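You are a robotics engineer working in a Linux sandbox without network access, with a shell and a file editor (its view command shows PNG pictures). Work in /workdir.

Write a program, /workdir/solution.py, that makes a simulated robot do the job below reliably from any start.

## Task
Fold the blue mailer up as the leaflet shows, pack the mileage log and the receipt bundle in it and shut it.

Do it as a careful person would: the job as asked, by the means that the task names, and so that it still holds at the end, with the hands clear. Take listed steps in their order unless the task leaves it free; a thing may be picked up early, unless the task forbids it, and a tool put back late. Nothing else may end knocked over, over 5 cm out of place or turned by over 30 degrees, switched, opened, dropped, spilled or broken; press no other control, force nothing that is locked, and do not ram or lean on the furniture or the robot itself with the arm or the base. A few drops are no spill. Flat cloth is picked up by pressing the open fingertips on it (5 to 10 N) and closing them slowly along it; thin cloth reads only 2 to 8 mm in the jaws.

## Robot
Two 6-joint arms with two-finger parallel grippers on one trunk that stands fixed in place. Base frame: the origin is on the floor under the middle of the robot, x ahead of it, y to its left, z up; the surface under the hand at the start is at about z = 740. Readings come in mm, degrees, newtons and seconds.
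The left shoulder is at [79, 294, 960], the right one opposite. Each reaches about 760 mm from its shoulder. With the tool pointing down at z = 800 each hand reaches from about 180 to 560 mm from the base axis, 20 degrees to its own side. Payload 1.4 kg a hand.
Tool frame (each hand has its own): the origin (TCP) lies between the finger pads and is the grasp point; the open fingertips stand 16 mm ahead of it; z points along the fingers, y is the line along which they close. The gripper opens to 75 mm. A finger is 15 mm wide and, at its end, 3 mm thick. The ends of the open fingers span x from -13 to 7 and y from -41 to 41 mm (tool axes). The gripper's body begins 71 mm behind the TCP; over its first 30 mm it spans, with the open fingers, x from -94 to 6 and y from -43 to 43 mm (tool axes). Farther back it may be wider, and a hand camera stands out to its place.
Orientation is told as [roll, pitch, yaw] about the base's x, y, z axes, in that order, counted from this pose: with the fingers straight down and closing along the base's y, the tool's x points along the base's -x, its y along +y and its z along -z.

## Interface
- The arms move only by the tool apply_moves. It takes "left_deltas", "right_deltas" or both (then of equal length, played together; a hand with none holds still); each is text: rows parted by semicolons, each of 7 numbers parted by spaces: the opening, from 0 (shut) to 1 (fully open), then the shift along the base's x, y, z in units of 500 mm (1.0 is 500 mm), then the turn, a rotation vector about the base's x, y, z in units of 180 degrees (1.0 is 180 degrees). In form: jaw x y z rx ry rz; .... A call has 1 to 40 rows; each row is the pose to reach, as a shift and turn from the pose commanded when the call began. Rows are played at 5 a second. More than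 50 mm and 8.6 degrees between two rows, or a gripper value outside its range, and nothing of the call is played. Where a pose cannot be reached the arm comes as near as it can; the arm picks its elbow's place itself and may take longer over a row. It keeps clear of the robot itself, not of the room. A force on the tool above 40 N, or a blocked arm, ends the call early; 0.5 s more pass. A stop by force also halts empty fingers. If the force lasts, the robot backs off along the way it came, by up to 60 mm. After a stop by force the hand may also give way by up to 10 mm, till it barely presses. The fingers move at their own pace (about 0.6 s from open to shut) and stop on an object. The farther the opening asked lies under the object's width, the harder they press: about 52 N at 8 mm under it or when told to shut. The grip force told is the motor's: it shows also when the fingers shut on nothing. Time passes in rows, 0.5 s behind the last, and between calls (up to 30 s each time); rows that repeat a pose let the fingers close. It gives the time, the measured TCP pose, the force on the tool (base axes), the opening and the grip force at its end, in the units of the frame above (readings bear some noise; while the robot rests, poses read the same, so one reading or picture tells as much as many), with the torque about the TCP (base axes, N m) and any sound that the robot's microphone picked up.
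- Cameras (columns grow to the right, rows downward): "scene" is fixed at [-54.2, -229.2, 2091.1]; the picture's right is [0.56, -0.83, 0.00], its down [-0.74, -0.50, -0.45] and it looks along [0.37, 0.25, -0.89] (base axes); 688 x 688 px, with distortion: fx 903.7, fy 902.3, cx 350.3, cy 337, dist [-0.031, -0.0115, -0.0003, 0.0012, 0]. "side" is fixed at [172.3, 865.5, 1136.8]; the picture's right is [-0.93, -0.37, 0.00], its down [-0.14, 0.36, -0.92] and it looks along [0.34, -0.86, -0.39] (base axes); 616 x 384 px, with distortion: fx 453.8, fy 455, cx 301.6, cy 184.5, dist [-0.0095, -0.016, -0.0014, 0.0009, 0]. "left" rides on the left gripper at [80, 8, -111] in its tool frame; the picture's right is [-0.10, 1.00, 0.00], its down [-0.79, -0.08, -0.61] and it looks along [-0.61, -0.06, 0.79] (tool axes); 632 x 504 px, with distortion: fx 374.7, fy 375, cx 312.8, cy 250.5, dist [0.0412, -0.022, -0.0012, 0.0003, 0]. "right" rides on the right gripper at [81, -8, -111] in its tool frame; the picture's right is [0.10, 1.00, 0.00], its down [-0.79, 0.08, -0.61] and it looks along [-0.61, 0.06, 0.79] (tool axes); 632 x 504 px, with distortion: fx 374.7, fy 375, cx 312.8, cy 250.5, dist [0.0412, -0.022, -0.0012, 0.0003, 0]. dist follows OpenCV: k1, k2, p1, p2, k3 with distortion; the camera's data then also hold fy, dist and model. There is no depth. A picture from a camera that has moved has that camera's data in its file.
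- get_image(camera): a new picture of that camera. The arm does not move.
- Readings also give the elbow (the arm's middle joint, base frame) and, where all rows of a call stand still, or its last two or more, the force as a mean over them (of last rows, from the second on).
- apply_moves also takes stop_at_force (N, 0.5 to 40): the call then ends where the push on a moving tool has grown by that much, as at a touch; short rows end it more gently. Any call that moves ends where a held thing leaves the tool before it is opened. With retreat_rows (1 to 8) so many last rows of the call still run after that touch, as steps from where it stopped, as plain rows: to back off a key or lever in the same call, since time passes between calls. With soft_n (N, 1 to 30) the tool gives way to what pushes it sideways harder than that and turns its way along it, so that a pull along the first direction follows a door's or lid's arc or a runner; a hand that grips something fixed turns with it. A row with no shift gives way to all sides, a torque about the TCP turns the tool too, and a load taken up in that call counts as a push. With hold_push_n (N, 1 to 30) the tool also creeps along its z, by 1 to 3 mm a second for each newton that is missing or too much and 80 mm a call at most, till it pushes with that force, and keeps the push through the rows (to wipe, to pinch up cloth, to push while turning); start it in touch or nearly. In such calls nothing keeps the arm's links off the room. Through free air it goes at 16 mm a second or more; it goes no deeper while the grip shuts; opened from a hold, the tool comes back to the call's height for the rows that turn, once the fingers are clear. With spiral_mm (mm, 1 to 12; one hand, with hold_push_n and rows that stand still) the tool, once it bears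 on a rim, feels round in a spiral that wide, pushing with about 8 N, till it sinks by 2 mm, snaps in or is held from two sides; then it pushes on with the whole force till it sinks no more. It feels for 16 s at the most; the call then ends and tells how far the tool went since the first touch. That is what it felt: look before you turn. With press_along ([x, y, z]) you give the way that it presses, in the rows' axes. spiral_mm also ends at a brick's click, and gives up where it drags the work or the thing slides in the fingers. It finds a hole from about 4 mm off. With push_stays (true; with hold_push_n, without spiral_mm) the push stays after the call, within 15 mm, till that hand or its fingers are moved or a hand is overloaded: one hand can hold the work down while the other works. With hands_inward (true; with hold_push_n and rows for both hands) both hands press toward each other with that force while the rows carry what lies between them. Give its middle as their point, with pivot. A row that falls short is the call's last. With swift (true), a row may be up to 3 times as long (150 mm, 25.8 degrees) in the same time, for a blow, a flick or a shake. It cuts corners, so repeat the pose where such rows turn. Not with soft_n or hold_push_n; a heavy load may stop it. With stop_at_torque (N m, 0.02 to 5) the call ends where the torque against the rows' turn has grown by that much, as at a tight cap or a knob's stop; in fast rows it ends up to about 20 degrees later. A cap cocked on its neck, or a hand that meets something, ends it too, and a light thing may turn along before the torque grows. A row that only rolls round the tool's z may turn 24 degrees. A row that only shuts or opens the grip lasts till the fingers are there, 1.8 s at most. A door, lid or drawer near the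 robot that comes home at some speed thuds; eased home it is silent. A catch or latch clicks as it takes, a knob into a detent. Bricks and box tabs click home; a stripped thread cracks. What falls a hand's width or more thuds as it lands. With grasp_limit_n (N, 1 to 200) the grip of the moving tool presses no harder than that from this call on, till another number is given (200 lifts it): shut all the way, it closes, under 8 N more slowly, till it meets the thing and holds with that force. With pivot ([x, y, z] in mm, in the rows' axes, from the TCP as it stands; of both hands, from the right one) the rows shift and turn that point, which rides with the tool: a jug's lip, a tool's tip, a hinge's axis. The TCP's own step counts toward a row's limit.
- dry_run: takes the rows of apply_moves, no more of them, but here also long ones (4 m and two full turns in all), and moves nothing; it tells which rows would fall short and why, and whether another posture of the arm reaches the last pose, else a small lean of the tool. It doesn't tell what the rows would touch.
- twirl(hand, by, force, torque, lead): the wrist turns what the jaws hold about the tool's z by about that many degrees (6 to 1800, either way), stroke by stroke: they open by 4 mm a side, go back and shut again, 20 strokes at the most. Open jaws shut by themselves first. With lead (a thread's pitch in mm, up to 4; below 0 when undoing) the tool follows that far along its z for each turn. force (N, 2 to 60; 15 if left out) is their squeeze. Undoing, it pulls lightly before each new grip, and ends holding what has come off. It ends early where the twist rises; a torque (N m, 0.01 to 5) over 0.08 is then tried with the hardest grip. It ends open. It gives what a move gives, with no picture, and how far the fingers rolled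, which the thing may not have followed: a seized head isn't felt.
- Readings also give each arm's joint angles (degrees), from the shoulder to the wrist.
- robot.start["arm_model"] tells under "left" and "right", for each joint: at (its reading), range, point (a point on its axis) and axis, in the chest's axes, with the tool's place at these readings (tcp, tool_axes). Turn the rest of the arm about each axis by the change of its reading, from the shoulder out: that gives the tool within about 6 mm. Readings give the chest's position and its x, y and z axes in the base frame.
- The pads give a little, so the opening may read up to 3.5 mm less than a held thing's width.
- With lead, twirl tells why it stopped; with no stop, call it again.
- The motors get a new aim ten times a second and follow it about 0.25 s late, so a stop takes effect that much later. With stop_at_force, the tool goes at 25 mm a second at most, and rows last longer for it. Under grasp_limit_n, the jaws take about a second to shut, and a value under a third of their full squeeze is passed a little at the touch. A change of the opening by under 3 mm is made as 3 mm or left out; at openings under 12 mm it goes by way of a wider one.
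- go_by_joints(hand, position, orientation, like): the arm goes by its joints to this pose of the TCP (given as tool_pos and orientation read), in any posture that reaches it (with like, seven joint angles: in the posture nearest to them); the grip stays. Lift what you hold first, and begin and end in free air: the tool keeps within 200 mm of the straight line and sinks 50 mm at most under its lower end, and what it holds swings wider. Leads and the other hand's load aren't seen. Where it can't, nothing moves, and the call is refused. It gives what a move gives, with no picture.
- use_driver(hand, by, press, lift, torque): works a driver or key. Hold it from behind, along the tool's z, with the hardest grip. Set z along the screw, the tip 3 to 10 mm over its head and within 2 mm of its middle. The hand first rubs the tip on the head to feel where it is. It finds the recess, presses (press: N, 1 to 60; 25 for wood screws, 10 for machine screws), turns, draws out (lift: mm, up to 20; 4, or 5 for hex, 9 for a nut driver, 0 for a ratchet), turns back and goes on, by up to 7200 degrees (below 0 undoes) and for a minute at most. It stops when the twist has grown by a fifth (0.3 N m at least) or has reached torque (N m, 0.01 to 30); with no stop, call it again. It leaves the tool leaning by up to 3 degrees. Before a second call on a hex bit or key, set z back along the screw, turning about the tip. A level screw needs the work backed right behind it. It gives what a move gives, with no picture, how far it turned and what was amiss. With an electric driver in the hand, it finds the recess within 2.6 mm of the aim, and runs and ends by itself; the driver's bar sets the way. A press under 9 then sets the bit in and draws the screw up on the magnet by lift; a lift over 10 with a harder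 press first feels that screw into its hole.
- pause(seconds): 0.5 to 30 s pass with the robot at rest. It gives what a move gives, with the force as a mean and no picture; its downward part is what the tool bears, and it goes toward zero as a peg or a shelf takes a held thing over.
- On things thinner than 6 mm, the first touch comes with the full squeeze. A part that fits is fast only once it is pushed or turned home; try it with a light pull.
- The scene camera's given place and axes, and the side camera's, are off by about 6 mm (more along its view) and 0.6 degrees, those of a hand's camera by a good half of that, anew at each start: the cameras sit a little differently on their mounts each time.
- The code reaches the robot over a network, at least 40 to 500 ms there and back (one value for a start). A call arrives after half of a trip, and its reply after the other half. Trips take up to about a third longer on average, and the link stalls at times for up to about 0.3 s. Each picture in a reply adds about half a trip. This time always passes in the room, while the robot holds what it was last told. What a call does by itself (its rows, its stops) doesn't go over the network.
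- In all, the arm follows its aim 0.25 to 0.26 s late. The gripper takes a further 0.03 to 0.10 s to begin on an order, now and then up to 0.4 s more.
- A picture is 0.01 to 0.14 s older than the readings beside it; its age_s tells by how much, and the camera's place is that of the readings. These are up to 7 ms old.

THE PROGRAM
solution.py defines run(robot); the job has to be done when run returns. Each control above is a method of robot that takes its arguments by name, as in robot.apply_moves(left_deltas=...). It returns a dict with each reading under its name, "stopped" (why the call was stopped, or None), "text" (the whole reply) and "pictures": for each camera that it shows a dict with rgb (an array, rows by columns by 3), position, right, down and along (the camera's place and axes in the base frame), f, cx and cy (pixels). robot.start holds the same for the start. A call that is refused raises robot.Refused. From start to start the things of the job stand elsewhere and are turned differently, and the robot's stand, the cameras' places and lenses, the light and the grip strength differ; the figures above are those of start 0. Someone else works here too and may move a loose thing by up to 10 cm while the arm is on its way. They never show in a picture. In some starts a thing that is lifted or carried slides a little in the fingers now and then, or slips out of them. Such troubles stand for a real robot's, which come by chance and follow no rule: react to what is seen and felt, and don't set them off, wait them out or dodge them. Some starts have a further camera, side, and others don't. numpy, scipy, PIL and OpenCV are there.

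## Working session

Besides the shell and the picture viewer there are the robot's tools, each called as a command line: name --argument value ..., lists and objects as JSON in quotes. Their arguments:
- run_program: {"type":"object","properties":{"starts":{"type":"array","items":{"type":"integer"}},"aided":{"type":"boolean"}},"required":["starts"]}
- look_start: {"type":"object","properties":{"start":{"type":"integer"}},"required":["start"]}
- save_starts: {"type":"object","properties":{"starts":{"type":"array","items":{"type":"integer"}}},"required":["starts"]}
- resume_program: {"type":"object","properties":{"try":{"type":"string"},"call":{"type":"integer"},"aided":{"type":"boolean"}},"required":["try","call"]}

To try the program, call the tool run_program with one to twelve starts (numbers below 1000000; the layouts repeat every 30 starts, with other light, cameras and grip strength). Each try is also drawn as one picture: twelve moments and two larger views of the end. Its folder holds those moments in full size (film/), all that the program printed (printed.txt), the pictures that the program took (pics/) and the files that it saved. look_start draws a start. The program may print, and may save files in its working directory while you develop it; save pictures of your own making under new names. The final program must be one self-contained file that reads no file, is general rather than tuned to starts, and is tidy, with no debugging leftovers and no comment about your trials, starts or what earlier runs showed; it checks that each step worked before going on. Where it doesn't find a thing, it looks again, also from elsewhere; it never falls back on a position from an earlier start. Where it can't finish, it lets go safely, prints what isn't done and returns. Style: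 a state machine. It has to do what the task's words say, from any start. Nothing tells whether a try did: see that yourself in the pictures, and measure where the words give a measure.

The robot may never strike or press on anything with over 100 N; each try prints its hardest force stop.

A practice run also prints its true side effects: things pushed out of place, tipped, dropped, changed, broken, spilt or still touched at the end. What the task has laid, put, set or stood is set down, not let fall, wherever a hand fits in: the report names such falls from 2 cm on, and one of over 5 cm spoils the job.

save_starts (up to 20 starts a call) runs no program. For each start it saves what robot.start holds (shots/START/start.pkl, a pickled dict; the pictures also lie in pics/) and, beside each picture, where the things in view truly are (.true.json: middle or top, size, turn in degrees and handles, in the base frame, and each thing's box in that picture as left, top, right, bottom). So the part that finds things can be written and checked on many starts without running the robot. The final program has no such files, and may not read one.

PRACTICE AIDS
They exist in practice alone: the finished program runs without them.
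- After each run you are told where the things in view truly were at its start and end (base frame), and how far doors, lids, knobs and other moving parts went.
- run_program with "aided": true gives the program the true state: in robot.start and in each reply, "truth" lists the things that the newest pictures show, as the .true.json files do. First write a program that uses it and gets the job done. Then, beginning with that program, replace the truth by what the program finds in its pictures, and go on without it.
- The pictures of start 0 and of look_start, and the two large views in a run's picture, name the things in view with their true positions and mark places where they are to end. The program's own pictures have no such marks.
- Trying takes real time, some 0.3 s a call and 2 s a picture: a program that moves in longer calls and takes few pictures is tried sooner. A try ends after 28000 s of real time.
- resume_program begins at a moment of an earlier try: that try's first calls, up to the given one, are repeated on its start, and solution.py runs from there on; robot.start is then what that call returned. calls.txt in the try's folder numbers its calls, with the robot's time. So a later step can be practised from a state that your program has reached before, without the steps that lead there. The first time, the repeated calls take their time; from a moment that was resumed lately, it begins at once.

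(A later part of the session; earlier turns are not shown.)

```bash
cd /workdir; cat src/d_rig.py
```

```text
# ---------------------------------------------------------------- the robot

FULL_WIDTH = 75.0
# pose: where the tool truly is to be; width: the opening in mm; loads: pairs of a force that it exerts and where.
Way = namedtuple('Way', 'pose width loads', defaults=(None, ()))


def aim(place, z, x=None, y=None, at=TIP):
    """Tool pose with its point `at` on a place, pointing along z, its x or y as near as can be to the one given."""
    z = unit(z)
    y = unit(np.cross(z, x if y is None else np.cross(y, z)))
    R = np.array([np.cross(y, z), y, z]).T
    return frame(R, np.asarray(place, float) - R @ at)


def lean(tilt, toward, camera):
    """A hand with the fingers down and its camera toward one heading, then tilted toward another."""
    upright = aim([0, 0, 0], -EZ, x=[cos(camera), sin(camera), 0])[:3, :3]
    return rot(tilt * np.array([-sin(toward), cos(toward), 0])) @ upright


def pad(finger, width):
    """The end of one finger's pad in the tool's frame."""
    return TIP + [0, finger * width / 2, 0]


def shifted(way, by):
    return way._replace(pose=frame(p=by) @ way.pose, loads=())


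def raised(way, height):
    return shifted(way, height * EZ)


def drawn_back(way, length):
    return shifted(way, -length * way.pose[:3, 2])


def pressing(way, force):
    return way._replace(loads=[(np.asarray(force, float), TIP)])


def thrusting(way, force):
    return pressing(way, force * way.pose[:3, 2])


def grid(*ranges, step=20):
    axes = [np.linspace(a, b, 1 + math.ceil((b - a) / step)) for a, b in ranges]
    return np.stack(np.meshgrid(*axes), -1).reshape(-1, len(ranges))


TRUNK = np.vstack([grid((160, 160), (-440, 440), (790, 850)), grid((60, 160), (-440, 440), (850, 850))])


@functools.cache
def hand_planes(width):
    return [np.unique(ConvexHull(hull).equations.round(4), axis=0) for hull in hand_hulls(width)]


@functools.cache
def hand_points(width):
    return np.vstack([a + (b - a) * s for hull in hand_hulls(width) for a in hull for b in hull
                      for s in (0, 0.25, 0.5)]).round()[::2]


@functools.cache
def finger_points(width):
    return np.vstack([np.linspace(a, b, 50) for hull in hand_hulls(width)[:2] for a, b in itertools.combinations(hull, 2)])


def hand_gap(pose, width, points):
    """How far a hand stays from a cloud of points."""
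    local = put(inv(pose), points)
    local = local[np.abs(local - [0, 0, -90]).max(1) < 190]
    return min((local @ planes[:, :3].T + planes[:, 3]).max(1).min(initial=90) for planes in hand_planes(round(width)))


class Rig:
    """Moves the hands to true poses and keeps the belief up to date."""

    def __init__(self, robot):
        self.robot, self.reading = robot, robot.start
        chest = np.array(robot.start['chest position'], float).round()
        self.arms = {hand: Arm(robot.start['arm_model'][hand], chest) for hand in HANDS}
        self.belief = Belief(self.arms)
        self.holder, self.held, self.room = None, None, np.zeros((0, 3))
        self.told = {hand: self.read_pose(hand) for hand in HANDS}
        self.told_joints = {hand: self.joints(hand) for hand in HANDS}
        self.told_width = {hand: min(FULL_WIDTH, self.width(hand)) for hand in HANDS}
        self.goal = {hand: Way(self.tool(hand), self.told_width[hand]) for hand in HANDS}

    def read_pose(self, hand):
        return frame(from_rpy(self.reading[hand + '_orientation']), self.reading[hand + '_tool_pos'])

    def joints(self, hand):
        return self.arms[hand].solve(self.read_pose(hand), np.array(self.reading[hand + '_joint angles'])[JOINTS])[0]

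    def width(self, hand):
        return self.reading[hand + '_width']

    def tool(self, hand):
        return self.belief.tool(hand, self.joints(hand))

    def order_for(self, hand, way, near):
        """The joint angles to command so that the soft arm comes to lie as the way asks."""
        q, error = self.belief.joints_for(hand, way.pose, near)
        if error > 2 or self.arms[hand].spare(q) < 1:
            raise Trouble(f'the {hand} hand cannot reach {way.pose[:3, 3].round()}')
        return q + sum(self.arms[hand].give(q, force, at) for force, at in way.loads)

    def move(self, step=12, turn=5, hold=0, grip=None, **paths):
        """Takes one hand or both through lists of ways, by at most `step` mm and `turn` degrees a row."""
        rows = {hand: [] for hand in paths}
        last = {hand: (self.told[hand], self.told_width[hand], self.told_joints[hand]) for hand in paths}
        for i in range(max(map(len, paths.values()))):
            ahead = {}
            for hand, ways in paths.items():
                way = ways[min(i, len(ways) - 1)]
                q = self.order_for(hand, way, last[hand][2])
                ahead[hand] = (self.arms[hand].forward(q), last[hand][1] if way.width is None else way.width, q)
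            gaps = np.array([apart(last[hand][0], ahead[hand][0]) for hand in paths]) / [step, turn]
            count = max(1, math.ceil(gaps.max() - 1e-6))
            for hand in paths:
                (A, a, qa), (B, b, qb) = last[hand], ahead[hand]
                rows[hand] += [(between(A, B, s), a + s * (b - a), qa + s * (qb - qa))
                               for s in np.arange(1, count + 1) / count]
            last = ahead
        for hand in paths:
            rows[hand] += rows[hand][-1:] * hold
            self.goal[hand] = paths[hand][-1]._replace(width=last[hand][1])
        for first in range(0, len(rows[hand]), 40):
            self.play({hand: rows[hand][first:first + 40] for hand in paths}, grip)

    def play(self, rows, grip):
        call = {} if grip is None else {'grasp_limit_n': grip}
        for hand, part in rows.items():
            told = self.told[hand]
            call[hand + '_deltas'] = ';'.join(
                ' '.join(f'{v:.6f}' for v in (min(1, max(0, width / FULL_WIDTH)), *(pose[:3, 3] - told[:3, 3]) / 500,
                                              *rotvec(pose[:3, :3] @ told[:3, :3].T) / 180))
                for pose, width, _ in part)
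        self.reading = self.robot.apply_moves(**call)
        for hand, part in rows.items():
            self.told[hand], self.told_width[hand], self.told_joints[hand] = part[-1]
        if self.holder:
            self.belief.put_root(self.tool(self.holder) @ self.held)
        stopped = self.reading['stopped'] or ('out of reach' if 'out of reach' in self.reading['text'] else None)
        if stopped:
            for hand in rows:
                self.told[hand], self.told_joints[hand] = self.read_pose(hand), self.joints(hand)
            slip = re.search(r'row (\d+) \((\w+) hand\): the held thing left', stopped)
            if slip and slip[2] != self.holder:
                return self.play({hand: part[max(0, min(int(slip[1]) - 1, len(part) - 2)):] for hand, part in rows.items()}, grip)
            for hand in rows:
                self.goal[hand] = Way(self.tool(hand), self.told_width[hand])
            raise Trouble(f'a move was cut short: {stopped}')

    def reaches(self, hand, way, spare=3):
        q, error = self.belief.joints_for(hand, way.pose, self.told_joints[hand])
        return error < 0.5 and self.arms[hand].spare(q) > spare and hand_gap(way.pose, way.width or 0, TRUNK) > 25

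    def arm_points(self, hand, q):
        """Points along the forearm and the wrist."""
        joints = self.arms[hand].chain(q + self.belief.x[Belief.OFFSETS[hand]])[1]
        return np.vstack([np.linspace(joints[2], joints[3], 7), joints[4:]])

    def route_gap(self, hand, route, width, things):
        """The least room that hand and arm have on the way, leaving out where it begins and ends."""
        other = OTHER[hand]
        beside = put(self.tool(other), hand_points(round(self.told_width[other])))
        other_arm, gaps = self.arm_points(other, self.told_joints[other]), []
        for q in route:
            pose, arm = self.belief.tool(hand, q), self.arm_points(hand, q)
            gaps.append(min(hand_gap(pose, width, things), hand_gap(pose, width, TRUNK) - 14,
                            hand_gap(pose, width, beside) - 14, hand_gap(pose, width, other_arm) - 55,
                            put(pose, hand_points(round(width)))[:, 2].min() - TABLE,
                            cdist(arm, things).min() - 45, cdist(arm, beside).min() - 55, cdist(arm, other_arm).min() - 100))
        return np.min(np.array(gaps) - np.minimum(0, np.minimum(gaps[0], gaps[-1]) - 16))

    def go(self, hand, way):
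        """Takes an empty hand through the air to a way, round whatever is in between."""
        here = self.goal[hand]._replace(loads=())
        way = way._replace(width=here.width if way.width is None else way.width, loads=())
        things = np.vstack([put(self.belief.mailer(), card_points(self.belief.angles())), self.room])
        outward = [0, SIDE[hand], 0.6]
        detours = [lambda w: w, lambda w: drawn_back(w, 70), lambda w: raised(w, 90),
                   lambda w: shifted(drawn_back(w, 40), np.multiply(outward, 100)), lambda w: raised(drawn_back(w, 70), 130)]
        pairs = sorted(itertools.product(range(len(detours)), repeat=2), key=sum)
        best = (-np.inf, None)
        for stops in ([[detours[a](here), detours[b](way)] for a, b in pairs]
                      + [[detours[a](here), self.parked(hand), detours[b](way)] for a, b in pairs]):
            route = [self.told_joints[hand]]
            try:
                for stop in stops + [way]:
                    q = self.order_for(hand, stop, route[-1])
                    route += list(np.linspace(route[-1], q, 1 + math.ceil(np.abs(q - route[-1]).max() / 5 - 0.01))[1:])
            except Trouble:
                continue
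            gap = self.route_gap(hand, route, max(here.width, way.width), things)
            if gap > best[0]:
                best = (gap, route)
            if gap > 14:
                break
        if best[0] < 0:
            raise Trouble(f'the {hand} hand finds no clear way to {way.pose[:3, 3].round()}')
        self.move(step=40, turn=8, **{hand: [Way(self.belief.tool(hand, q), way.width) for q in best[1][1:]] + [way]})

    def parked(self, hand):
        return Way(frame(lean(0, 0, 180 + SIDE[hand] * 30), [270, SIDE[hand] * 430, 950]))

    def park(self, *hands):
        for hand in hands:
            self.go(hand, self.parked(hand))

    def at(self, place, R, width=None, point=TIP):
        """A way given in the mailer's frame."""
        return Way(self.belief.mailer() @ frame(R, np.asarray(place, float) - R @ point), width)

    def against(self, name, angle, spot, R, gap=0, angles=None):
        """The way in which shut fingers, turned as R in the mailer's frame, push a panel to an angle from outside.
        The spot is a point of the panel as it lies flat."""
        panel = unfolded({**self.belief.angles(), **(angles or {}), name: angle})[name]
        pose = frame(R, put(panel, [*spot, 0]) - R @ TIP)
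        points = put(inv(panel) @ pose, finger_points(0))
        points = points[(panel_at(points) == NAMES.index(name)) & (points[:, 2] < 30)]
        first = points[points[:, 2].argmax()]
        pose = self.belief.mailer() @ frame(p=-panel[:3, 2] * (first[2] + gap)) @ pose
        lever = (first - PANELS[name].hinge) @ PANELS[name].out
        force = self.belief.mailer()[:3, :3] @ panel[:3, 2] * crease_moment(name, angle) / lever
        return Way(pose, 0, [] if gap else [(force, TIP)])

    def miss(self, hand):
        """How far the fingertips are from where they should be."""
        return put(self.goal[hand].pose, TIP) - put(self.tool(hand), TIP)

    def insist(self, hand, within=2.0, most=15.0):
        """Makes up for what the soft arm still lacks."""
        goal, extra = self.goal[hand], np.zeros(3)
        for _ in range(4):
            if norm(self.miss(hand)) < within:
                break
            extra += 0.9 * self.miss(hand)
            extra *= min(1, most / norm(extra))
            self.move(hold=1, **{hand: [goal._replace(pose=frame(p=extra) @ goal.pose)]})
            self.goal[hand] = goal

    def carry(self, *poses, **pace):
        """Takes the held mailer through poses."""
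        self.move(**pace, **{self.holder: [Way(pose @ inv(self.held)) for pose in poses]})

    def look(self, camera, reach=25):
        seen = self.belief.see_mailer(self.picture(camera), reach)
        self.carry_with(self.holder)
        return seen

    def carry_with(self, hand, panel=None):
        self.belief.hang_from(panel or self.belief.root)
        self.holder, self.held = hand, inv(self.tool(hand)) @ self.belief.root_pose() if hand else None

    def picture(self, camera):
        picture = Picture(camera, self.robot.get_image(camera=camera)['pictures'][camera])
        if camera in HANDS:
            picture.mount = inv(self.read_pose(camera)) @ picture.pose
            picture.joints, picture.width = self.joints(camera), self.width(camera)
        back = inv(self.belief.camera(picture))
        for hand in HANDS:
            hulls = hand_hulls(self.width(hand))[:3 if hand == camera else None]
            picture.hide([put(back @ self.tool(hand), hull) for hull in hulls], 15 if camera in HANDS else 7)
        return picture
```

```bash
cd /workdir; cat src/e_steps.py; cat dev/dv.py
```

```text
# ---------------------------------------------------------------- the job

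SLOT_Y = 76.3
DEEP = -26.0  # how far onto the base the fingertips reach from the front wall's edge


# How a hand leans at an ear when this is flat and when it is at 160 degrees.
EAR_LEANS = {('left', 'back'): [(52, 95, 185), (52, 132, 222)], ('left', 'front'): [(50, 92, 122), (50, 92, 122)],
             ('right', 'back'): [(52, -87, -35), (44, -126, -79)], ('right', 'front'): [(34, -110, -90), (48, -72, -85)]}
HANDOVER = frame(rot(EZ * 55) @ rot(EY * 10), [345, 115, 950])


def aloft(angle):
    """Where the mailer is held while its back wall is at this angle: from upright like a door to level."""
    return frame(rot(EZ * 82) @ rot(EX * (85 - angle / 2)), [350, 65, 1065])


def front_wall_pose(angle):
    """Where the front wall is held while the base is turned up against it by this angle."""
    s = angle / 135
    return frame(rot(EZ * (44 + 22 * s)) @ rot(EY * (30 - 8 * s)) @ rot(EX * (33 + 16 * s)), [425, 40, 975])


def folded(name, angle):
    return unfolded({name: angle})[name]


class Job(Rig):
    def find_mailer(self):
        self.move(step=40, turn=8, **{hand: [self.parked(hand)._replace(width=FULL_WIDTH)] for hand in HANDS})
        picture = self.picture('scene')
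        pose, fit = find_blank(picture, self.belief.camera(picture), (100, 600), (-300, 500), np.arange(-60, 61, 3))
        self.belief.lay_mailer(10, 3, pose)
        self.belief.see_mailer(picture, 8)

    def calibrate(self):
        for hand, s in SIDE.items():
            for place, z, x in (((10, s * 20, 170), (0, -s * 0.15, -1), (-0.3, s, 0)),
                                ((30, s * 70, 110), (0.1, -s * 0.1, -1), (-1, s * 0.3, 0)),
                                ((-10, s * 30, 90), (0, -s * 0.5, -1), (0, s, 0))):
                views = [Way(self.belief.mailer() @ aim(place, np.add(z, [0.4 * k, -s * k, 0]), x=x))
                         for k in (0, 0.2, 0.4, 0.6)]
                self.go(hand, next((view for view in views if self.reaches(hand, view)), views[-1]))
                picture = self.picture(hand)
                self.belief.see_fingertips(picture)
                self.belief.see_mailer(picture, 45)
            self.park(hand)

    def tip_on_mailer(self, hand):
        return put(inv(self.belief.mailer()) @ self.tool(hand), TIP)

    def take_by_slot(self):
        """Puts the left fingertips into a tab's slot and spreads them."""
        R = lean(0, 0, 180)
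        s = next(s for s in (1, -1) if self.reaches('left', self.at([0, s * SLOT_Y, 0], R, 0)))
        self.go('left', self.at([0, s * SLOT_Y, 28], R, 0))
        self.belief.lay_mailer(2, 1)
        self.look('left')

        def tap(y):
            way = self.at([0, s * y, CARD], R, 0)
            self.move(step=6, hold=1, left=[raised(way, 7), way, pressing(way, -5 * EZ)])
            return self.tip_on_mailer('left')

        level = tap(68)[2]
        for y in (0, 2, -2, 4, -4, 1, -1, 3):
            if tap(77.3 + y)[2] < level - 1.6:
                break
        else:
            raise Trouble('the fingertips do not find the slot')
        self.move(hold=3, left=[self.goal['left']._replace(width=12)])
        self.carry_with('left')

    def lift_blank(self):
        start = self.belief.mailer()
        back = frame(p=[340 - start[0, 3], 0, 0]) @ start
        self.carry(frame(p=25 * EZ) @ start, step=8)
        self.carry(frame(p=60 * EZ) @ start, frame(p=200 * EZ) @ back, HANDOVER, step=15, turn=4)

    def pinch_base(self):
        self.belief.loosen(Belief.PLACE, [2, 2, 2, 2, 2, 1])
        self.look('left')
        R = aim([0, 0, 0], EX, x=-EY)[:3, :3]
        self.go('right', self.at([-125, 0, 1.5], R, 50))
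        self.move(right=[self.at([-50, 0, 1.5], R, 24), self.at([DEEP, 0, 1.5], R, 24)], step=8, hold=1)
        self.move(right=[self.goal['right']._replace(width=0)], hold=4)
        self.carry_with('right')

    def leave_slot(self):
        """The fingertips are wedged in the slot: rocking pries them out."""
        way = self.goal['left']
        for angle in (16, 24, 32, 40):
            self.move(step=6, hold=1, left=[raised(way._replace(pose=way.pose @ about(TIP, EX * angle)), angle / 2.4)])
            if self.width('left') > 5:
                return self.move(left=[drawn_back(self.goal['left'], 30)])
        raise Trouble('the fingertips stay in the slot')

    def pinch_strip(self, hand):
        s = SIDE[hand]
        R = aim([0, 0, 0], -s * EY, x=-EX)[:3, :3]
        self.go(hand, self.at([-15, s * 230, CARD / 2], R, 50))
        self.move(step=10, hold=1, **{hand: [self.at([-15, s * 185, CARD / 2], R, 50),
                                             self.at([-15, s * 135, CARD / 2], R, 26)]})
        self.grip(hand, 0)

    def grip(self, hand, width):
        self.move(hold=3, **{hand: [self.goal[hand]._replace(width=width)]})

    def pinch_front_wall(self):
        self.carry_with('left')
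        self.grip('right', 16)
        R = aim([0, 0, 0], [cos(22), sin(22), 0], x=-EY)[:3, :3]
        self.move(step=8, hold=1, right=[self.at([-WALL_X - 16, -48, CARD / 2], R)])
        self.grip('right', 0)
        self.carry_with('right', 'front wall')

    def turn_front_wall(self, angles, strip):
        self.move(step=12, turn=5, right=[Way(front_wall_pose(a) @ inv(self.held)) for a in angles],
                  left=[Way(front_wall_pose(a) @ inv(folded('front wall', a)) @ strip) for a in angles])
        self.belief.expect('front wall', angles[-1], 4)

    def held_at(self, place, front=90):
        """The way of the hand that carries the mailer, with the base at a place."""
        return Way(place @ unfolded({'front wall': front})[self.belief.root] @ inv(self.held))

    def press_down(self):
        """The hand that has put the mailer on the table keeps it there."""
        self.move(hold=1, **{self.holder: [pressing(self.goal[self.holder], -8 * EZ)]})
        self.belief.expect('front wall', 90, 2)
        self.belief.lay_mailer(4, 2)
        self.holder = None

    def ear_way(self, hand, wall, angle, gap=0):
        s = SIDE[hand]
        first, last = np.array(EAR_LEANS[hand, wall])
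        R = lean(*first + (last - first) * angle / 160)
        spot = [(WALL_X + 24) * (-1 if wall == 'front' else 1), s * (EAR_Y + 31)]
        return self.against(f'{hand} {wall} ear', angle, spot, R, gap)

    def fold_ear(self, hand, wall, most):
        name = f'{hand} {wall} ear'
        self.go(hand, drawn_back(self.ear_way(hand, wall, self.belief.angle(name), 10), 45))
        self.look(hand)
        start = self.belief.angle(name)
        self.move(step=8, **{hand: [self.ear_way(hand, wall, start, 10)]
                             + [self.ear_way(hand, wall, a) for a in np.linspace(start, most, 11)]})
        self.insist(hand)
        self.move(**{hand: [drawn_back(self.goal[hand], 75)]})
        self.belief.expect(name, 0.6 * (most - 12), 5)

    def strip_way(self, hand, place, outer=0, y=133, width=0):
        s = SIDE[hand]
        grip = aim([-16, s * y, CARD / 2], [sin(20), -s * cos(20), 0], x=-EX)
        return Way(place @ folded(hand + ' outer wall', outer) @ grip, width)

    def raise_strip(self, hand, up, place):
        """The other hand lifts the mailer to offer the strip, which is pinched and stood up as it is put back."""
        other = OTHER[hand]
        self.move(hold=1, **{other: [self.goal[other]._replace(loads=())]})
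        self.carry_with(other, 'front wall' if hand == 'left' else 'base')
        start = self.belief.mailer()
        self.move(hold=1, **{other: [self.held_at(frame(p=15 * EZ) @ start, 85), self.held_at(frame(p=70 * EZ) @ start, 65),
                                     self.held_at(up, 50)]})
        if hand == 'left':
            self.belief.expect('front wall', 50, 8)
        self.belief.loosen(Belief.PLACE, [4, 4, 4, 2, 2, 2])
        self.look('scene')
        self.go(hand, self.strip_way(hand, self.belief.mailer(), y=225, width=50))
        self.look(hand)
        here = self.belief.mailer()
        self.move(step=10, hold=1, **{hand: [self.strip_way(hand, here, y=190, width=50), self.strip_way(hand, here, width=24)]})
        self.grip(hand, 0)
        stages = [(between(here, place, 0.3), 60, 25), (frame(p=30 * EZ) @ place, 70, 55), (place, 78, 75), (place, 90, 88)]
        self.move(step=10, **{other: [self.held_at(pose, front) for pose, front, _ in stages],
                              hand: [self.strip_way(hand, pose, outer) for pose, _, outer in stages]})
        self.press_down()
        self.grip(hand, 30)
        self.move(step=15, **{hand: [drawn_back(self.goal[hand], 80)]})
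        self.belief.expect(hand + ' outer wall', 40, 6)

    def right_back_wall(self):
        """Pushes the lid's left wing forward, so that the back wall stays nearly upright."""
        def way(angle, gap=0):
            return self.against('left lid wing', 0, [155, 98], lean(45, 95, 185), gap, {'back wall': angle})

        start = self.belief.angle('back wall')
        self.go('left', drawn_back(way(start, 12), 45))
        self.move(step=10, hold=1, left=[way(start, 12)] + [way(a) for a in np.linspace(start, 100, 4)])
        self.move(step=15, left=[drawn_back(self.goal['left'], 60)])
        self.belief.expect('back wall', 80, 6)

    def roll_way(self, hand, outer, curl, width=None):
        """One fingertip curls the inner wall over while the other keeps the outer wall up."""
        s, top = SIDE[hand], min(92, max(curl / 2, curl - 12))
        poses = unfolded({hand + ' outer wall': outer, hand + ' wall top': top, hand + ' inner wall': curl - top})
        inner, wall = poses[hand + ' inner wall'], poses[hand + ' outer wall']
        upper = put(inner, [-27, s * (INNER_Y + 34), 0])
        lower = put(wall, [-27, s * (OUTER_Y + np.interp(curl, [110, 180], [42, 22])), 0])
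        across = lower - upper
        slope = min(45, max(0, math.degrees(math.atan2(-across[2], s * across[1]))))
        width = norm(across) if width is None else width
        way = self.at(upper, lean(slope, s * 90, 180) @ rot(EY * -13), width, pad(-s, width))
        push = np.interp(curl, [0, 25, 90, 150], [1.2, 3.5, 3.5, 2]) * (inner[:3, 2] * [0, curl < 90, 1])
        return pressing(way, self.belief.mailer()[:3, :3] @ push)

    def astride(self, hand, height, width):
        """The fingers astride a side wall."""
        return self.at([-27, SIDE[hand] * EAR_Y, height], lean(13, 180, 180), width)

    def roll_strip(self, hand):
        s, turned = SIDE[hand], self.belief.mailer()[:3, :3]
        start = self.roll_way(hand, self.belief.angle(hand + ' outer wall'), 0, 30)
        self.go(hand, shifted(start, turned @ [0, s * 35, 25]))
        self.move(step=8, turn=4, hold=1, **{hand: [shifted(start, turned @ [0, s * 20, -10]), start,
                                                    self.roll_way(hand, 65, 10, 30), self.roll_way(hand, 88, 25, 45)]
                                             + [self.roll_way(hand, 90, curl) for curl in (50, 75, 90, 105, 120, 135, 150)]})
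        self.move(step=4, hold=1, **{hand: [self.astride(hand, 22, 27)]})
        self.move(hold=6, **{hand: [self.goal[hand]._replace(width=3)]})

    def seat_tab(self, hand):
        """With the pinch eased, the fingers slide down and take the inner wall's tab into its slot."""
        self.grip(hand, 8.5)
        self.move(step=4, hold=2, **{hand: [thrusting(raised(self.goal[hand], -10), 20)]})

    def press_wall_top(self, hand):
        s = SIDE[hand]
        self.move(hold=1, **{hand: [self.astride(hand, 20, 16)]})
        top = self.at([-20, s * 78, 58], lean(13, 180, 180 + s * 15), 0)
        self.move(**{hand: [self.astride(hand, 45, 26), self.astride(hand, 74, 26), raised(top, 16)]}, hold=2)
        self.move(step=6, hold=2, **{hand: [top, thrusting(top, 16)]})
        self.move(**{hand: [top, raised(top, 16)]})
        for name in (' outer wall', ' wall top', ' inner wall', ' front ear', ' back ear'):
            self.belief.expect(hand + name, 90, 1)

    def hold_side(self, hand):
        self.move(hold=1, **{hand: [self.astride(hand, 76, 34)]})
        self.move(hold=1, **{hand: [self.astride(hand, 25, 34)]})
        self.grip(hand, 3)
        self.carry_with(hand, 'base')

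    def under_back_wall(self, angle, gap=0, fix=(0, 0, 0)):
        along, inward = fold_axes('back wall', angle)
        slant, off = 20 + angle / 10, 62 - angle / 10
        back = (EY * cos(slant) - along * sin(slant)) * cos(off) - inward * sin(off)
        pose, tip = aloft(angle), [WALL_X, 45, CARD / 2] + 53 * along - (2 + gap) * inward
        push = pose[:3, :3] @ inward * crease_moment('back wall', angle) / 53 * (gap == 0)
        camera = rot(EY * -(26 + 0.4 * angle)) @ -EX
        return (pressing(Way(pose @ aim(tip + fix, -back, x=camera), 0), push),
                Way(pose @ inv(self.held), None, [(-push, put(self.held, tip))]))

    def turn_back_wall(self, angles, gap=0, fix=(0, 0, 0)):
        left, right = zip(*[self.under_back_wall(angle, gap, fix) for angle in angles])
        self.move(left=left, right=right, step=12, turn=6)
from core import *
import pickle,os,time,glob
np.set_printoptions(precision=1,suppress=True,linewidth=200)
FAKE=False
def short(n): return ''.join(w[0] for w in n.split())
class Spy:
    """logs truth and odd texts"""
    def __init__(s,robot): s.calls=0; s.robot=robot; s.Refused=robot.Refused; s.start=robot.start; s.truth={}; s.fresh=[]; s.take(robot.start,True)
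    def take(s,r,quiet=False):
        if r.get('truth'):
            s.fresh=[t['name'].replace('blue mailer ','') for t in r['truth']]; s.truth.update(zip(s.fresh,r['truth']))
        if 'left_tool_pos' in r:
            s.r=r; extra=[l[:150] for l in r['text'].split('\n') if l and not l.startswith(('t:','left_','right_','chest','left joints','right joints'))]
            if extra and not quiet: print('   >>',r['t'],extra)
        return r
    def __getattr__(s,n):
        f=getattr(s.robot,n)
        def call(**k):
            s.calls+=1; return s.take(f(**k))
        return call
    def angles(s):
        m=s.truth.get('blue mailer')
        if not m: return ''
        return f"box {m['centre']} {m['yaw']+90:.0f} tilt {m['tilt']} "+' '.join(f"{short(n)}={s.truth[n]['now']:.0f}" for n in CREASES if n in s.fresh and abs(s.truth[n]['now'])>.9)
class Dev(Job):
    def __init__(s,robot):
        s.n=0; s.spy=Spy(robot); super().__init__(s.spy)
    def dump(s,data,cam,tag,**more):
        s.n+=1
        pickle.dump(dict(data,cam=cam,tag=tag,read={k:v for k,v in s.reading.items() if k not in('pictures','truth','text')},truth=dict(s.spy.truth),fresh=s.spy.fresh,x=s.belief.x.copy(),cov=s.belief.cov.copy(),anchor=s.belief.anchor.copy(),root=s.belief.root,**more),open(f'snap_{s.n:03d}_{cam}.pkl','wb'))
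    def picture(s,camera,tag=''):
        pic=super().picture(camera)
        s.dump(dict(rgb=pic.rgb,position=pic.pose[:3,3],right=pic.pose[:3,0],down=pic.pose[:3,1],along=pic.pose[:3,2],f=pic.focal[0],fy=pic.focal[1],cx=pic.centre[0],cy=pic.centre[1],dist=pic.dist),camera,tag,hidden=np.packbits(pic.hidden),joints=pic.joints,mount=pic.mount,width=pic.width,own=True); return pic
    def look(s,camera,*a,**k):
        d,m=super().look(camera,*a,**k); B=s.belief.mailer()
        print(f"  look {s.n} {camera} {m.sum():.0f}/{d.sum():.0f} at {put(B,[0,0,1.5])} {heading(B[:3,0]):.0f} tilt {np.degrees(np.arccos(min(1,B[2,2]))):.0f}",' '.join(f'{short(n)}={a:.0f}' for n,a in s.belief.angles().items() if abs(a)>2),'| TRUE',s.spy.angles()); return d,m
    def snap(s,tag,*cams):
        for c in cams or('side',): s.dump(s.spy.get_image(camera=c)['pictures'][c],c,tag)
        print(f"[{tag}] t={s.reading['t']:.0f}",s.spy.angles())
    def peek(s,cam='side'): s.spy.get_image(camera=cam)
    def say(s,tag,*hands,at=TIP):
        o=''; B=s.belief.mailer()
        for h in hands: o+=f" | {h[0].upper()} tip {put(inv(B)@s.tool(h),at)} F {B[:3,:3].T@np.array(s.reading.get(h+'_mean force',s.reading[h+'_ft_force']))} w {s.width(h)}"
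        print(f' {tag}',s.spy.angles(),o)
    def trust(s):
        for n in CREASES:
            if n in s.spy.truth: s.belief.expect(n,s.spy.truth[n]['now'],1)
    def save(s,tag):
        d={k:v for k,v in s.__dict__.items() if k not in('robot','spy')}; d['reading']={k:v for k,v in s.reading.items() if k!='pictures'}
        pickle.dump((d,s.spy.calls,s.spy.truth),open(f'state_{tag}.pkl','wb')); print('CP',tag,'call',s.spy.calls,'t',s.reading['t'])
    @classmethod
    def load(cls,robot,run,tag):
        s=cls.__new__(cls); s.robot=s.spy=Spy(robot)
        d,s.spy.calls,s.spy.truth=pickle.load(open(glob.glob(f'/workdir/runs/{run}*/state_{tag}.pkl')[0],'rb')); s.__dict__.update(d); s.belief.__dict__.setdefault('root','base'); return s
```

```bash
cd /workdir; cat src/c_vision.py
```

```text
# ---------------------------------------------------------------- pictures

class Picture:
    def __init__(self, name, data):
        self.name, self.rgb = name, np.asarray(data['rgb'])
        self.pose = frame(squared_up(np.array([data['right'], data['down'], data['along']], float).T), data['position'])
        self.focal = np.array([data['f'], data.get('fy', data['f'])], float)
        self.centre = np.array([data['cx'], data['cy']], float)
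        self.dist = np.array(data.get('dist', [0] * 5), float)
        r, g, b = np.moveaxis(self.rgb.astype(np.float32), 2, 0)
        light = 2 * b + g + r
        self.blue = cv2.GaussianBlur((2 * b - g - r - 0.04 * light) / (cv2.GaussianBlur(light, (0, 0), 3) + 40),
                                     (0, 0), 0.7)
        self.hidden = np.zeros(self.blue.shape, np.uint8)
        self.joints = self.mount = self.width = None

    def project(self, points):
        """Pixels of points given in the camera's own axes."""
        z = np.maximum(points[..., 2], 1e-3)
        x, y = points[..., 0] / z, points[..., 1] / z
        k1, k2, p1, p2, k3 = self.dist
        r2 = np.minimum(x * x + y * y, 2.0)
        g = 1 + r2 * (k1 + r2 * (k2 + r2 * k3))
        return self.centre + self.focal * np.stack([x * g + 2 * p1 * x * y + p2 * (r2 + 2 * x * x),
                                                    y * g + 2 * p2 * x * y + p1 * (r2 + 2 * y * y)], -1)

    def shows(self, pixels, margin=4):
        h, w = self.blue.shape
        inside = np.all((pixels > margin) & (pixels < [w - 1 - margin, h - 1 - margin]), -1)
        index = np.clip(pixels, 0, [w - 1, h - 1]).astype(int)
        return inside & (self.hidden[index[..., 1], index[..., 0]] == 0)

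    def hide(self, hulls, grow=15):
        """Marks what lies behind convex bodies, given in the camera's axes."""
        mask = np.zeros_like(self.hidden)
        for hull in hulls:
            if hull[:, 2].min() > 5:
                cv2.fillConvexPoly(mask, cv2.convexHull(np.clip(self.project(hull), -3e3, 3e3).astype(np.int32)), 1)
        self.hidden |= cv2.dilate(mask, np.ones((grow, grow), np.uint8))


def sample(image, pixels):
    pixels = pixels.astype(np.float32)
    return cv2.remap(image, pixels[..., 0], pixels[..., 1], cv2.INTER_LINEAR, borderMode=cv2.BORDER_REPLICATE)


def edge_response(image, pixels, normals, radius):
    """How much the image falls off across each edge at offsets from -radius to radius, and its value beyond."""
    offsets = np.arange(-radius - 2, radius + 3.0)
    line = pixels[:, None] + normals[:, None] * offsets[:, None]
    along = (normals[:, ::-1] * [-2, 2])[:, None]
    profile = (sample(image, line - along) + sample(image, line) + sample(image, line + along)) / 3
    beyond = (profile[:, 3:-1] + profile[:, 4:]) / 2
    return (profile[:, :-4] + profile[:, 1:-3]) / 2 - beyond, np.minimum(profile[:, 3:-1], profile[:, 4:])


def find_edges(image, pixels, normals, radii):
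    """Offset of the best step from blue to not blue along each normal, and whether there is one."""
    radius = int(radii.max()) + 1
    step, beyond = edge_response(image, pixels, normals, radius)
    far = np.arange(-radius, radius + 1) / radii[:, None]
    score = np.where((np.abs(far) <= 1) & (beyond < 0.16), np.minimum(step, 0.3) * (1 - 0.5 * far ** 2), 0)
    score[:, 1:-1] *= (step[:, 1:-1] >= step[:, :-2]) & (step[:, 1:-1] >= step[:, 2:])
    best, rows = score[:, 1:-1].argmax(1) + 1, np.arange(len(pixels))
    a, b, c = step[rows, best - 1], step[rows, best], step[rows, best + 1]
    return best - radius + np.clip(0.5 * (a - c) / np.minimum(a - 2 * b + c, -1e-6), -1, 1), score[rows, best] > 0.05


def hand_hulls(width):
    """The fingers, their carriage, the motor and the camera as convex bodies in the tool's frame."""
    finger = [(6, 0, 16), (6, 2, 16), (-5, 0, 16), (-5, 2, 16), (6, 0, -58), (6, 24, -58), (-70, 0, -45), (-70, 18, -45),
              (-94, 0, -60), (-94, 24, -60)]

    def block(xs, ys, zs):
        return np.array([(x, y, z) for x in xs for y in ys for z in zs], float)

    half = max(43, width / 2 + 24)
    return [(np.array(finger, float) + [0, width / 2, 0]) * [1, s, 1] for s in (1, -1)] + [
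        block((6, -94), (-half, half), (-58, -82)), block((-12, -76), (-32, 32), (-82, -200)),
        block((-12, 96), (-18, 18), (-98, -130))]


def find_fingertips(picture, camera):
    """Pairs of a fingertip (tool's frame) and its pixel, found by the finger's outline."""
    light = cv2.GaussianBlur(np.log(picture.rgb[..., 1:].astype(np.float32).sum(2) + 40), (0, 0), 0.8)
    found, back = [], inv(camera)
    shifts = np.stack(np.meshgrid(np.arange(-18, 18.1, 0.5), np.arange(-18, 18.1, 0.5)), -1).reshape(-1, 2)
    for s in (1, -1):
        corners = np.array([(5.5, 6.8, -7), (5.5, 1.7, 16), (5.5, 0, 16), (-4.5, 0, 16), (-19, 0, 1)])
        corners = (corners + [0, picture.width / 2, 0]) * [1, s, 1]
        outline = picture.project(put(back, corners))
        score = 0
        for a, b, n in zip(outline, outline[1:], (8, 3, 4, 4)):
            normal = unit((b - a)[::-1] * [-s, s])
            at = shifts[:, None] + a + (b - a) * ((np.arange(n) + 0.5) / n)[:, None]
            score = score + np.clip(sample(light, at + 1.2 * normal) - sample(light, at - 1.2 * normal), -0.1, 0.6).sum(1)
        if score.max() > 3.5:
            found.append((corners[2], outline[2] + shifts[score.argmax()]))
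    return found


def find_blank(picture, camera, xs, ys, yaws):
    """Best place (x, y, yaw) of the flat blank's outline on the blue in a picture, and how well it fits."""
    step, pad = 4.0, 64
    grid = np.stack(np.meshgrid(np.arange(xs[0] - pad * step, xs[1] + pad * step + 1, step),
                                np.arange(ys[0] - pad * step, ys[1] + pad * step + 1, step), indexing='ij'), -1)
    seen = put(inv(camera), np.dstack([grid, np.full(grid.shape[:2], TABLE + CARD)]))
    pixels = picture.project(seen)
    r, g, b = np.moveaxis(sample(cv2.GaussianBlur(picture.rgb, (0, 0), 1), pixels).astype(np.float32), 2, 0)
    known = picture.shows(pixels) & (seen[..., 2] > 20)
    blue = known & (sample(picture.blue, pixels) > 0.14) & (b > 50)
    green = known & ~blue & (g > r + 0.08 * g) & (g > 0.93 * b) & (g > 30)
    local = np.stack(np.meshgrid(*[np.arange(-pad, pad + 1) * step] * 2, indexing='ij'), -1)
    best = (-np.inf, None)
    for yaw in yaws:
        inside = (panel_at(local @ rot(EZ * yaw)[:2, :2]) != 255).astype(np.uint8)
        rim = cv2.dilate(inside, np.ones((9, 9), np.uint8)) - inside
        score = cv2.matchTemplate(blue.astype(np.float32) - green, inside.astype(np.float32) - rim, cv2.TM_CCORR)
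        i, j = np.unravel_index(score.argmax(), score.shape)
        if score[i, j] / inside.sum() > best[0]:
            best = (score[i, j] / inside.sum(), flat(xs[0] + i * step, ys[0] + j * step, yaw))
    return best[1], best[0]


# ---------------------------------------------------------------- what the robot believes

Edges = namedtuple('Edges', 'panel world pixels normals gradient')


class Belief:
    """A Kalman filter over the arms' and cameras' errors, the mailer's place and its fold angles."""

    OFFSETS = {'left': slice(0, 6), 'right': slice(15, 21)}
    FOOT = {'left': slice(6, 9), 'right': slice(21, 24)}
    MOUNT = {'left': slice(9, 15), 'right': slice(24, 30), 'scene': slice(30, 36)}
    PLACE, FOLDS = slice(36, 42), slice(42, 42 + len(CREASES))

    def __init__(self, arms):
        self.arms = arms
        per_arm = [2.2] * 6 + [3] * 3 + [3, 3, 8] + [0.3] * 3
        spread = np.array(per_arm * 2 + [6, 6, 18, 0.5, 0.5, 0.5] + [1] * 6 + [0.1] * len(CREASES))
        self.x, self.cov = np.zeros(len(spread)), np.diag(spread ** 2.0)
        self.anchor, self.root, self.last_joints = np.eye(4), 'base', {}

    def root_pose(self):
        change = self.x[self.PLACE]
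        return frame(rot(change[3:]) @ self.anchor[:3, :3], self.anchor[:3, 3] + change[:3])

    def mailer(self):
        return self.root_pose() @ inv(unfolded(self.angles())[self.root])

    def put_root(self, pose, spread=None):
        self.anchor, self.x[self.PLACE] = pose, 0
        if spread is not None:
            self.cov[self.PLACE], self.cov[:, self.PLACE] = 0, 0
            self.loosen(self.PLACE, spread)

    def hang_from(self, name):
        """From now on the other panels' places follow from this one's."""
        self.put_root(self.mailer() @ unfolded(self.angles())[name])
        self.root = name

    def lay_mailer(self, shift, turn, pose=None):
        """The mailer lies on the table, about where it was believed to be."""
        pose, self.root = self.mailer() if pose is None else pose, 'base'
        self.put_root(flat(*pose[:2, 3], heading(pose[:3, 0])), [shift, shift, 0.05, 0.05, 0.05, turn])

    def angles(self):
        return dict(zip(CREASES, self.x[self.FOLDS]))

    def angle(self, name):
        return self.x[self.FOLDS][CREASES.index(name)]

    def spread(self, name):
        return math.sqrt(np.diag(self.cov)[self.FOLDS][CREASES.index(name)])

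    def expect(self, name, angle, spread):
        i = self.FOLDS.start + CREASES.index(name)
        self.x[i], self.cov[i], self.cov[:, i] = angle, 0, 0
        self.cov[i, i] = spread ** 2

    def loosen(self, part, spread):
        self.cov[part, part] += np.diag(np.square(spread))

    def tool(self, hand, joints):
        return frame(p=self.x[self.FOOT[hand]]) @ self.arms[hand].forward(joints + self.x[self.OFFSETS[hand]])

    def joints_for(self, hand, pose, near):
        offsets = self.x[self.OFFSETS[hand]]
        q, error = self.arms[hand].solve(frame(p=-self.x[self.FOOT[hand]]) @ pose, near + offsets)
        return q - offsets, error

    def mount_error(self, name):
        error = self.x[self.MOUNT[name]]
        return frame(rot(error[3:]), error[:3])

    def camera(self, picture):
        if picture.name in HANDS:
            return self.tool(picture.name, picture.joints) @ picture.mount @ self.mount_error(picture.name)
        return picture.pose @ self.mount_error(picture.name)

    def update(self, J, residual, noise):
        gain = self.cov @ J.T @ inv(J @ self.cov @ J.T + np.eye(len(J)) * noise ** 2)
        self.x = self.x + gain @ residual
        self.cov = self.cov - gain @ J @ self.cov

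    def see_fingertips(self, picture):
        part = self.MOUNT[picture.name]
        for tip, pixel in find_fingertips(picture, picture.mount @ self.mount_error(picture.name)):
            def shown(error):
                return picture.project(put(inv(picture.mount @ frame(rot(error[3:]), error[:3])), tip))
            J, error = np.zeros((2, len(self.x))), self.x[part]
            J[:, part] = np.array([(shown(error + 0.01 * e) - shown(error)) / 0.01 for e in np.eye(6)]).T
            miss = pixel - shown(error)
            if miss @ inv(J @ self.cov @ J.T + np.eye(2)) @ miss < 16:
                self.update(J, miss, 1.0)

    def edges(self, picture, camera, mailer, angles):
        """The cut edges that should show as the end of a blue face."""
        poses = {name: mailer @ pose for name, pose in unfolded(angles).items()}
        stack, eye = np.array([poses[name] for name in NAMES])[EDGE_PANEL], camera[:3, 3]
        middle = np.einsum('nij,nj->ni', stack[:, :3, :3], EDGE_PLACE) + stack[:, :3, 3]
        out = np.einsum('nij,nj->ni', stack[:, :3, :3], EDGE_OUT)
        sight = unit(eye - middle)
        facing = np.sum(stack[:, :3, 2] * sight, 1)
        face = stack[:, :3, 2] * np.sign(facing)[:, None]
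        world, back = middle + face * CARD / 2, inv(camera)
        local = put(back, world)
        pixels = picture.project(local)
        motion = np.stack([picture.project(local + 0.1 * back[:3, k]) - pixels for k in range(3)], -1) / 0.1
        along = np.einsum('nij,nj->ni', motion, np.cross(face, out))
        normals = unit(along[:, ::-1] * [-1, 1] + 1e-9)
        gradient = np.einsum('ni,nij->nj', normals, motion)
        sign = np.sign(np.sum(gradient * out, 1))[:, None]
        normals, gradient = normals * sign, gradient * sign
        cut_shows = -CARD * np.sum(gradient * face, 1) > 2
        clear = first_hit(poses, eye, middle - 1.5 * out)[1] == EDGE_PANEL
        share, _ = first_hit(poses, eye, world + 4 * unit(gradient))
        ok = clear & (np.isinf(share) | cut_shows & (share > 1.02)) & (np.abs(facing) > 0.15)
        ok &= (local[:, 2] > 30) & picture.shows(pixels)
        return Edges(EDGE_PANEL[ok], world[ok], pixels[ok], normals[ok], gradient[ok]), poses

    def edge_jacobian(self, picture, camera, edges, poses):
        """How far each edge moves along its normal, in pixels, with each part of the state."""
        J = np.zeros((len(edges.panel), len(self.x)))

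        def turning(points, axes):
            return np.radians(np.einsum('nk,njk->nj', edges.gradient, np.cross(axes, edges.world[:, None] - points)))

        J[:, self.MOUNT[picture.name]] = -np.c_[edges.gradient @ camera[:3, :3], turning(camera[:3, 3], camera[:3, :3].T)]
        if picture.name in HANDS:
            _, points, axes = self.arms[picture.name].chain(picture.joints + self.x[self.OFFSETS[picture.name]])
            J[:, self.OFFSETS[picture.name]] = -turning(points, axes)
            J[:, self.FOOT[picture.name]] = -edges.gradient
        J[:, self.PLACE] = np.c_[edges.gradient, turning(poses[self.root][:3, 3], np.eye(3))]
        hinges = np.array([put(poses[name], PANELS[name].hinge) for name in CREASES])
        axes = np.array([poses[name][:3, :3] @ np.cross(PANELS[name].out, EZ) for name in CREASES])
        J[:, self.FOLDS] = turning(hinges, axes) * (CARRIED[edges.panel] - CARRIED[NAMES.index(self.root)])
        return J

    def see_mailer(self, picture, reach=30, prior=None):
        """Fits the mailer's edges to a picture. Returns per panel how many edge points were due and were met."""
        if picture.name in HANDS:
            moved = np.abs(picture.joints - self.last_joints.get(picture.name, picture.joints))
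            self.loosen(self.OFFSETS[picture.name], 0.04 + 0.15 * np.tanh(moved / 15))
            self.last_joints[picture.name] = picture.joints
        prior, weight, cov = (self.x if prior is None else prior), inv(self.cov), self.cov
        for limit in reach * np.array([1, 0.8, 0.6, 0.45, 0.3, 0.2, 0.15, 0.1, 0.1]):
            camera = self.camera(picture)
            edges, poses = self.edges(picture, camera, self.mailer(), self.angles())
            if len(edges.panel) < 10:
                self.x = prior
                return np.zeros(len(NAMES)), np.zeros(len(NAMES))
            J = self.edge_jacobian(picture, camera, edges, poses)
            radii = np.clip(2.5 * np.sqrt(np.sum(J @ self.cov * J, 1)), 4, max(limit, 4))
            offsets, found = find_edges(picture.blue, edges.pixels, edges.normals, radii)
            found &= picture.shows(edges.pixels + offsets[:, None] * edges.normals)
            step, scale = np.zeros(len(prior)), np.maximum(1, radii / 5)
            for _ in range(4):
                w = found / (1 + ((offsets - J @ step) / scale) ** 2) / (1.5 * scale) ** 2
                cov = inv(weight + J.T @ (J * w[:, None]))
                step = cov @ (J.T @ (w * offsets) + weight @ (prior - self.x))
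            self.x = self.x + step
        self.cov = (cov + cov.T) / 2
        self.put_root(self.root_pose())
        met = found & (np.abs(offsets - J @ step) < 2)
        return np.bincount(edges.panel, minlength=len(NAMES)), np.bincount(edges.panel[met], minlength=len(NAMES))
```

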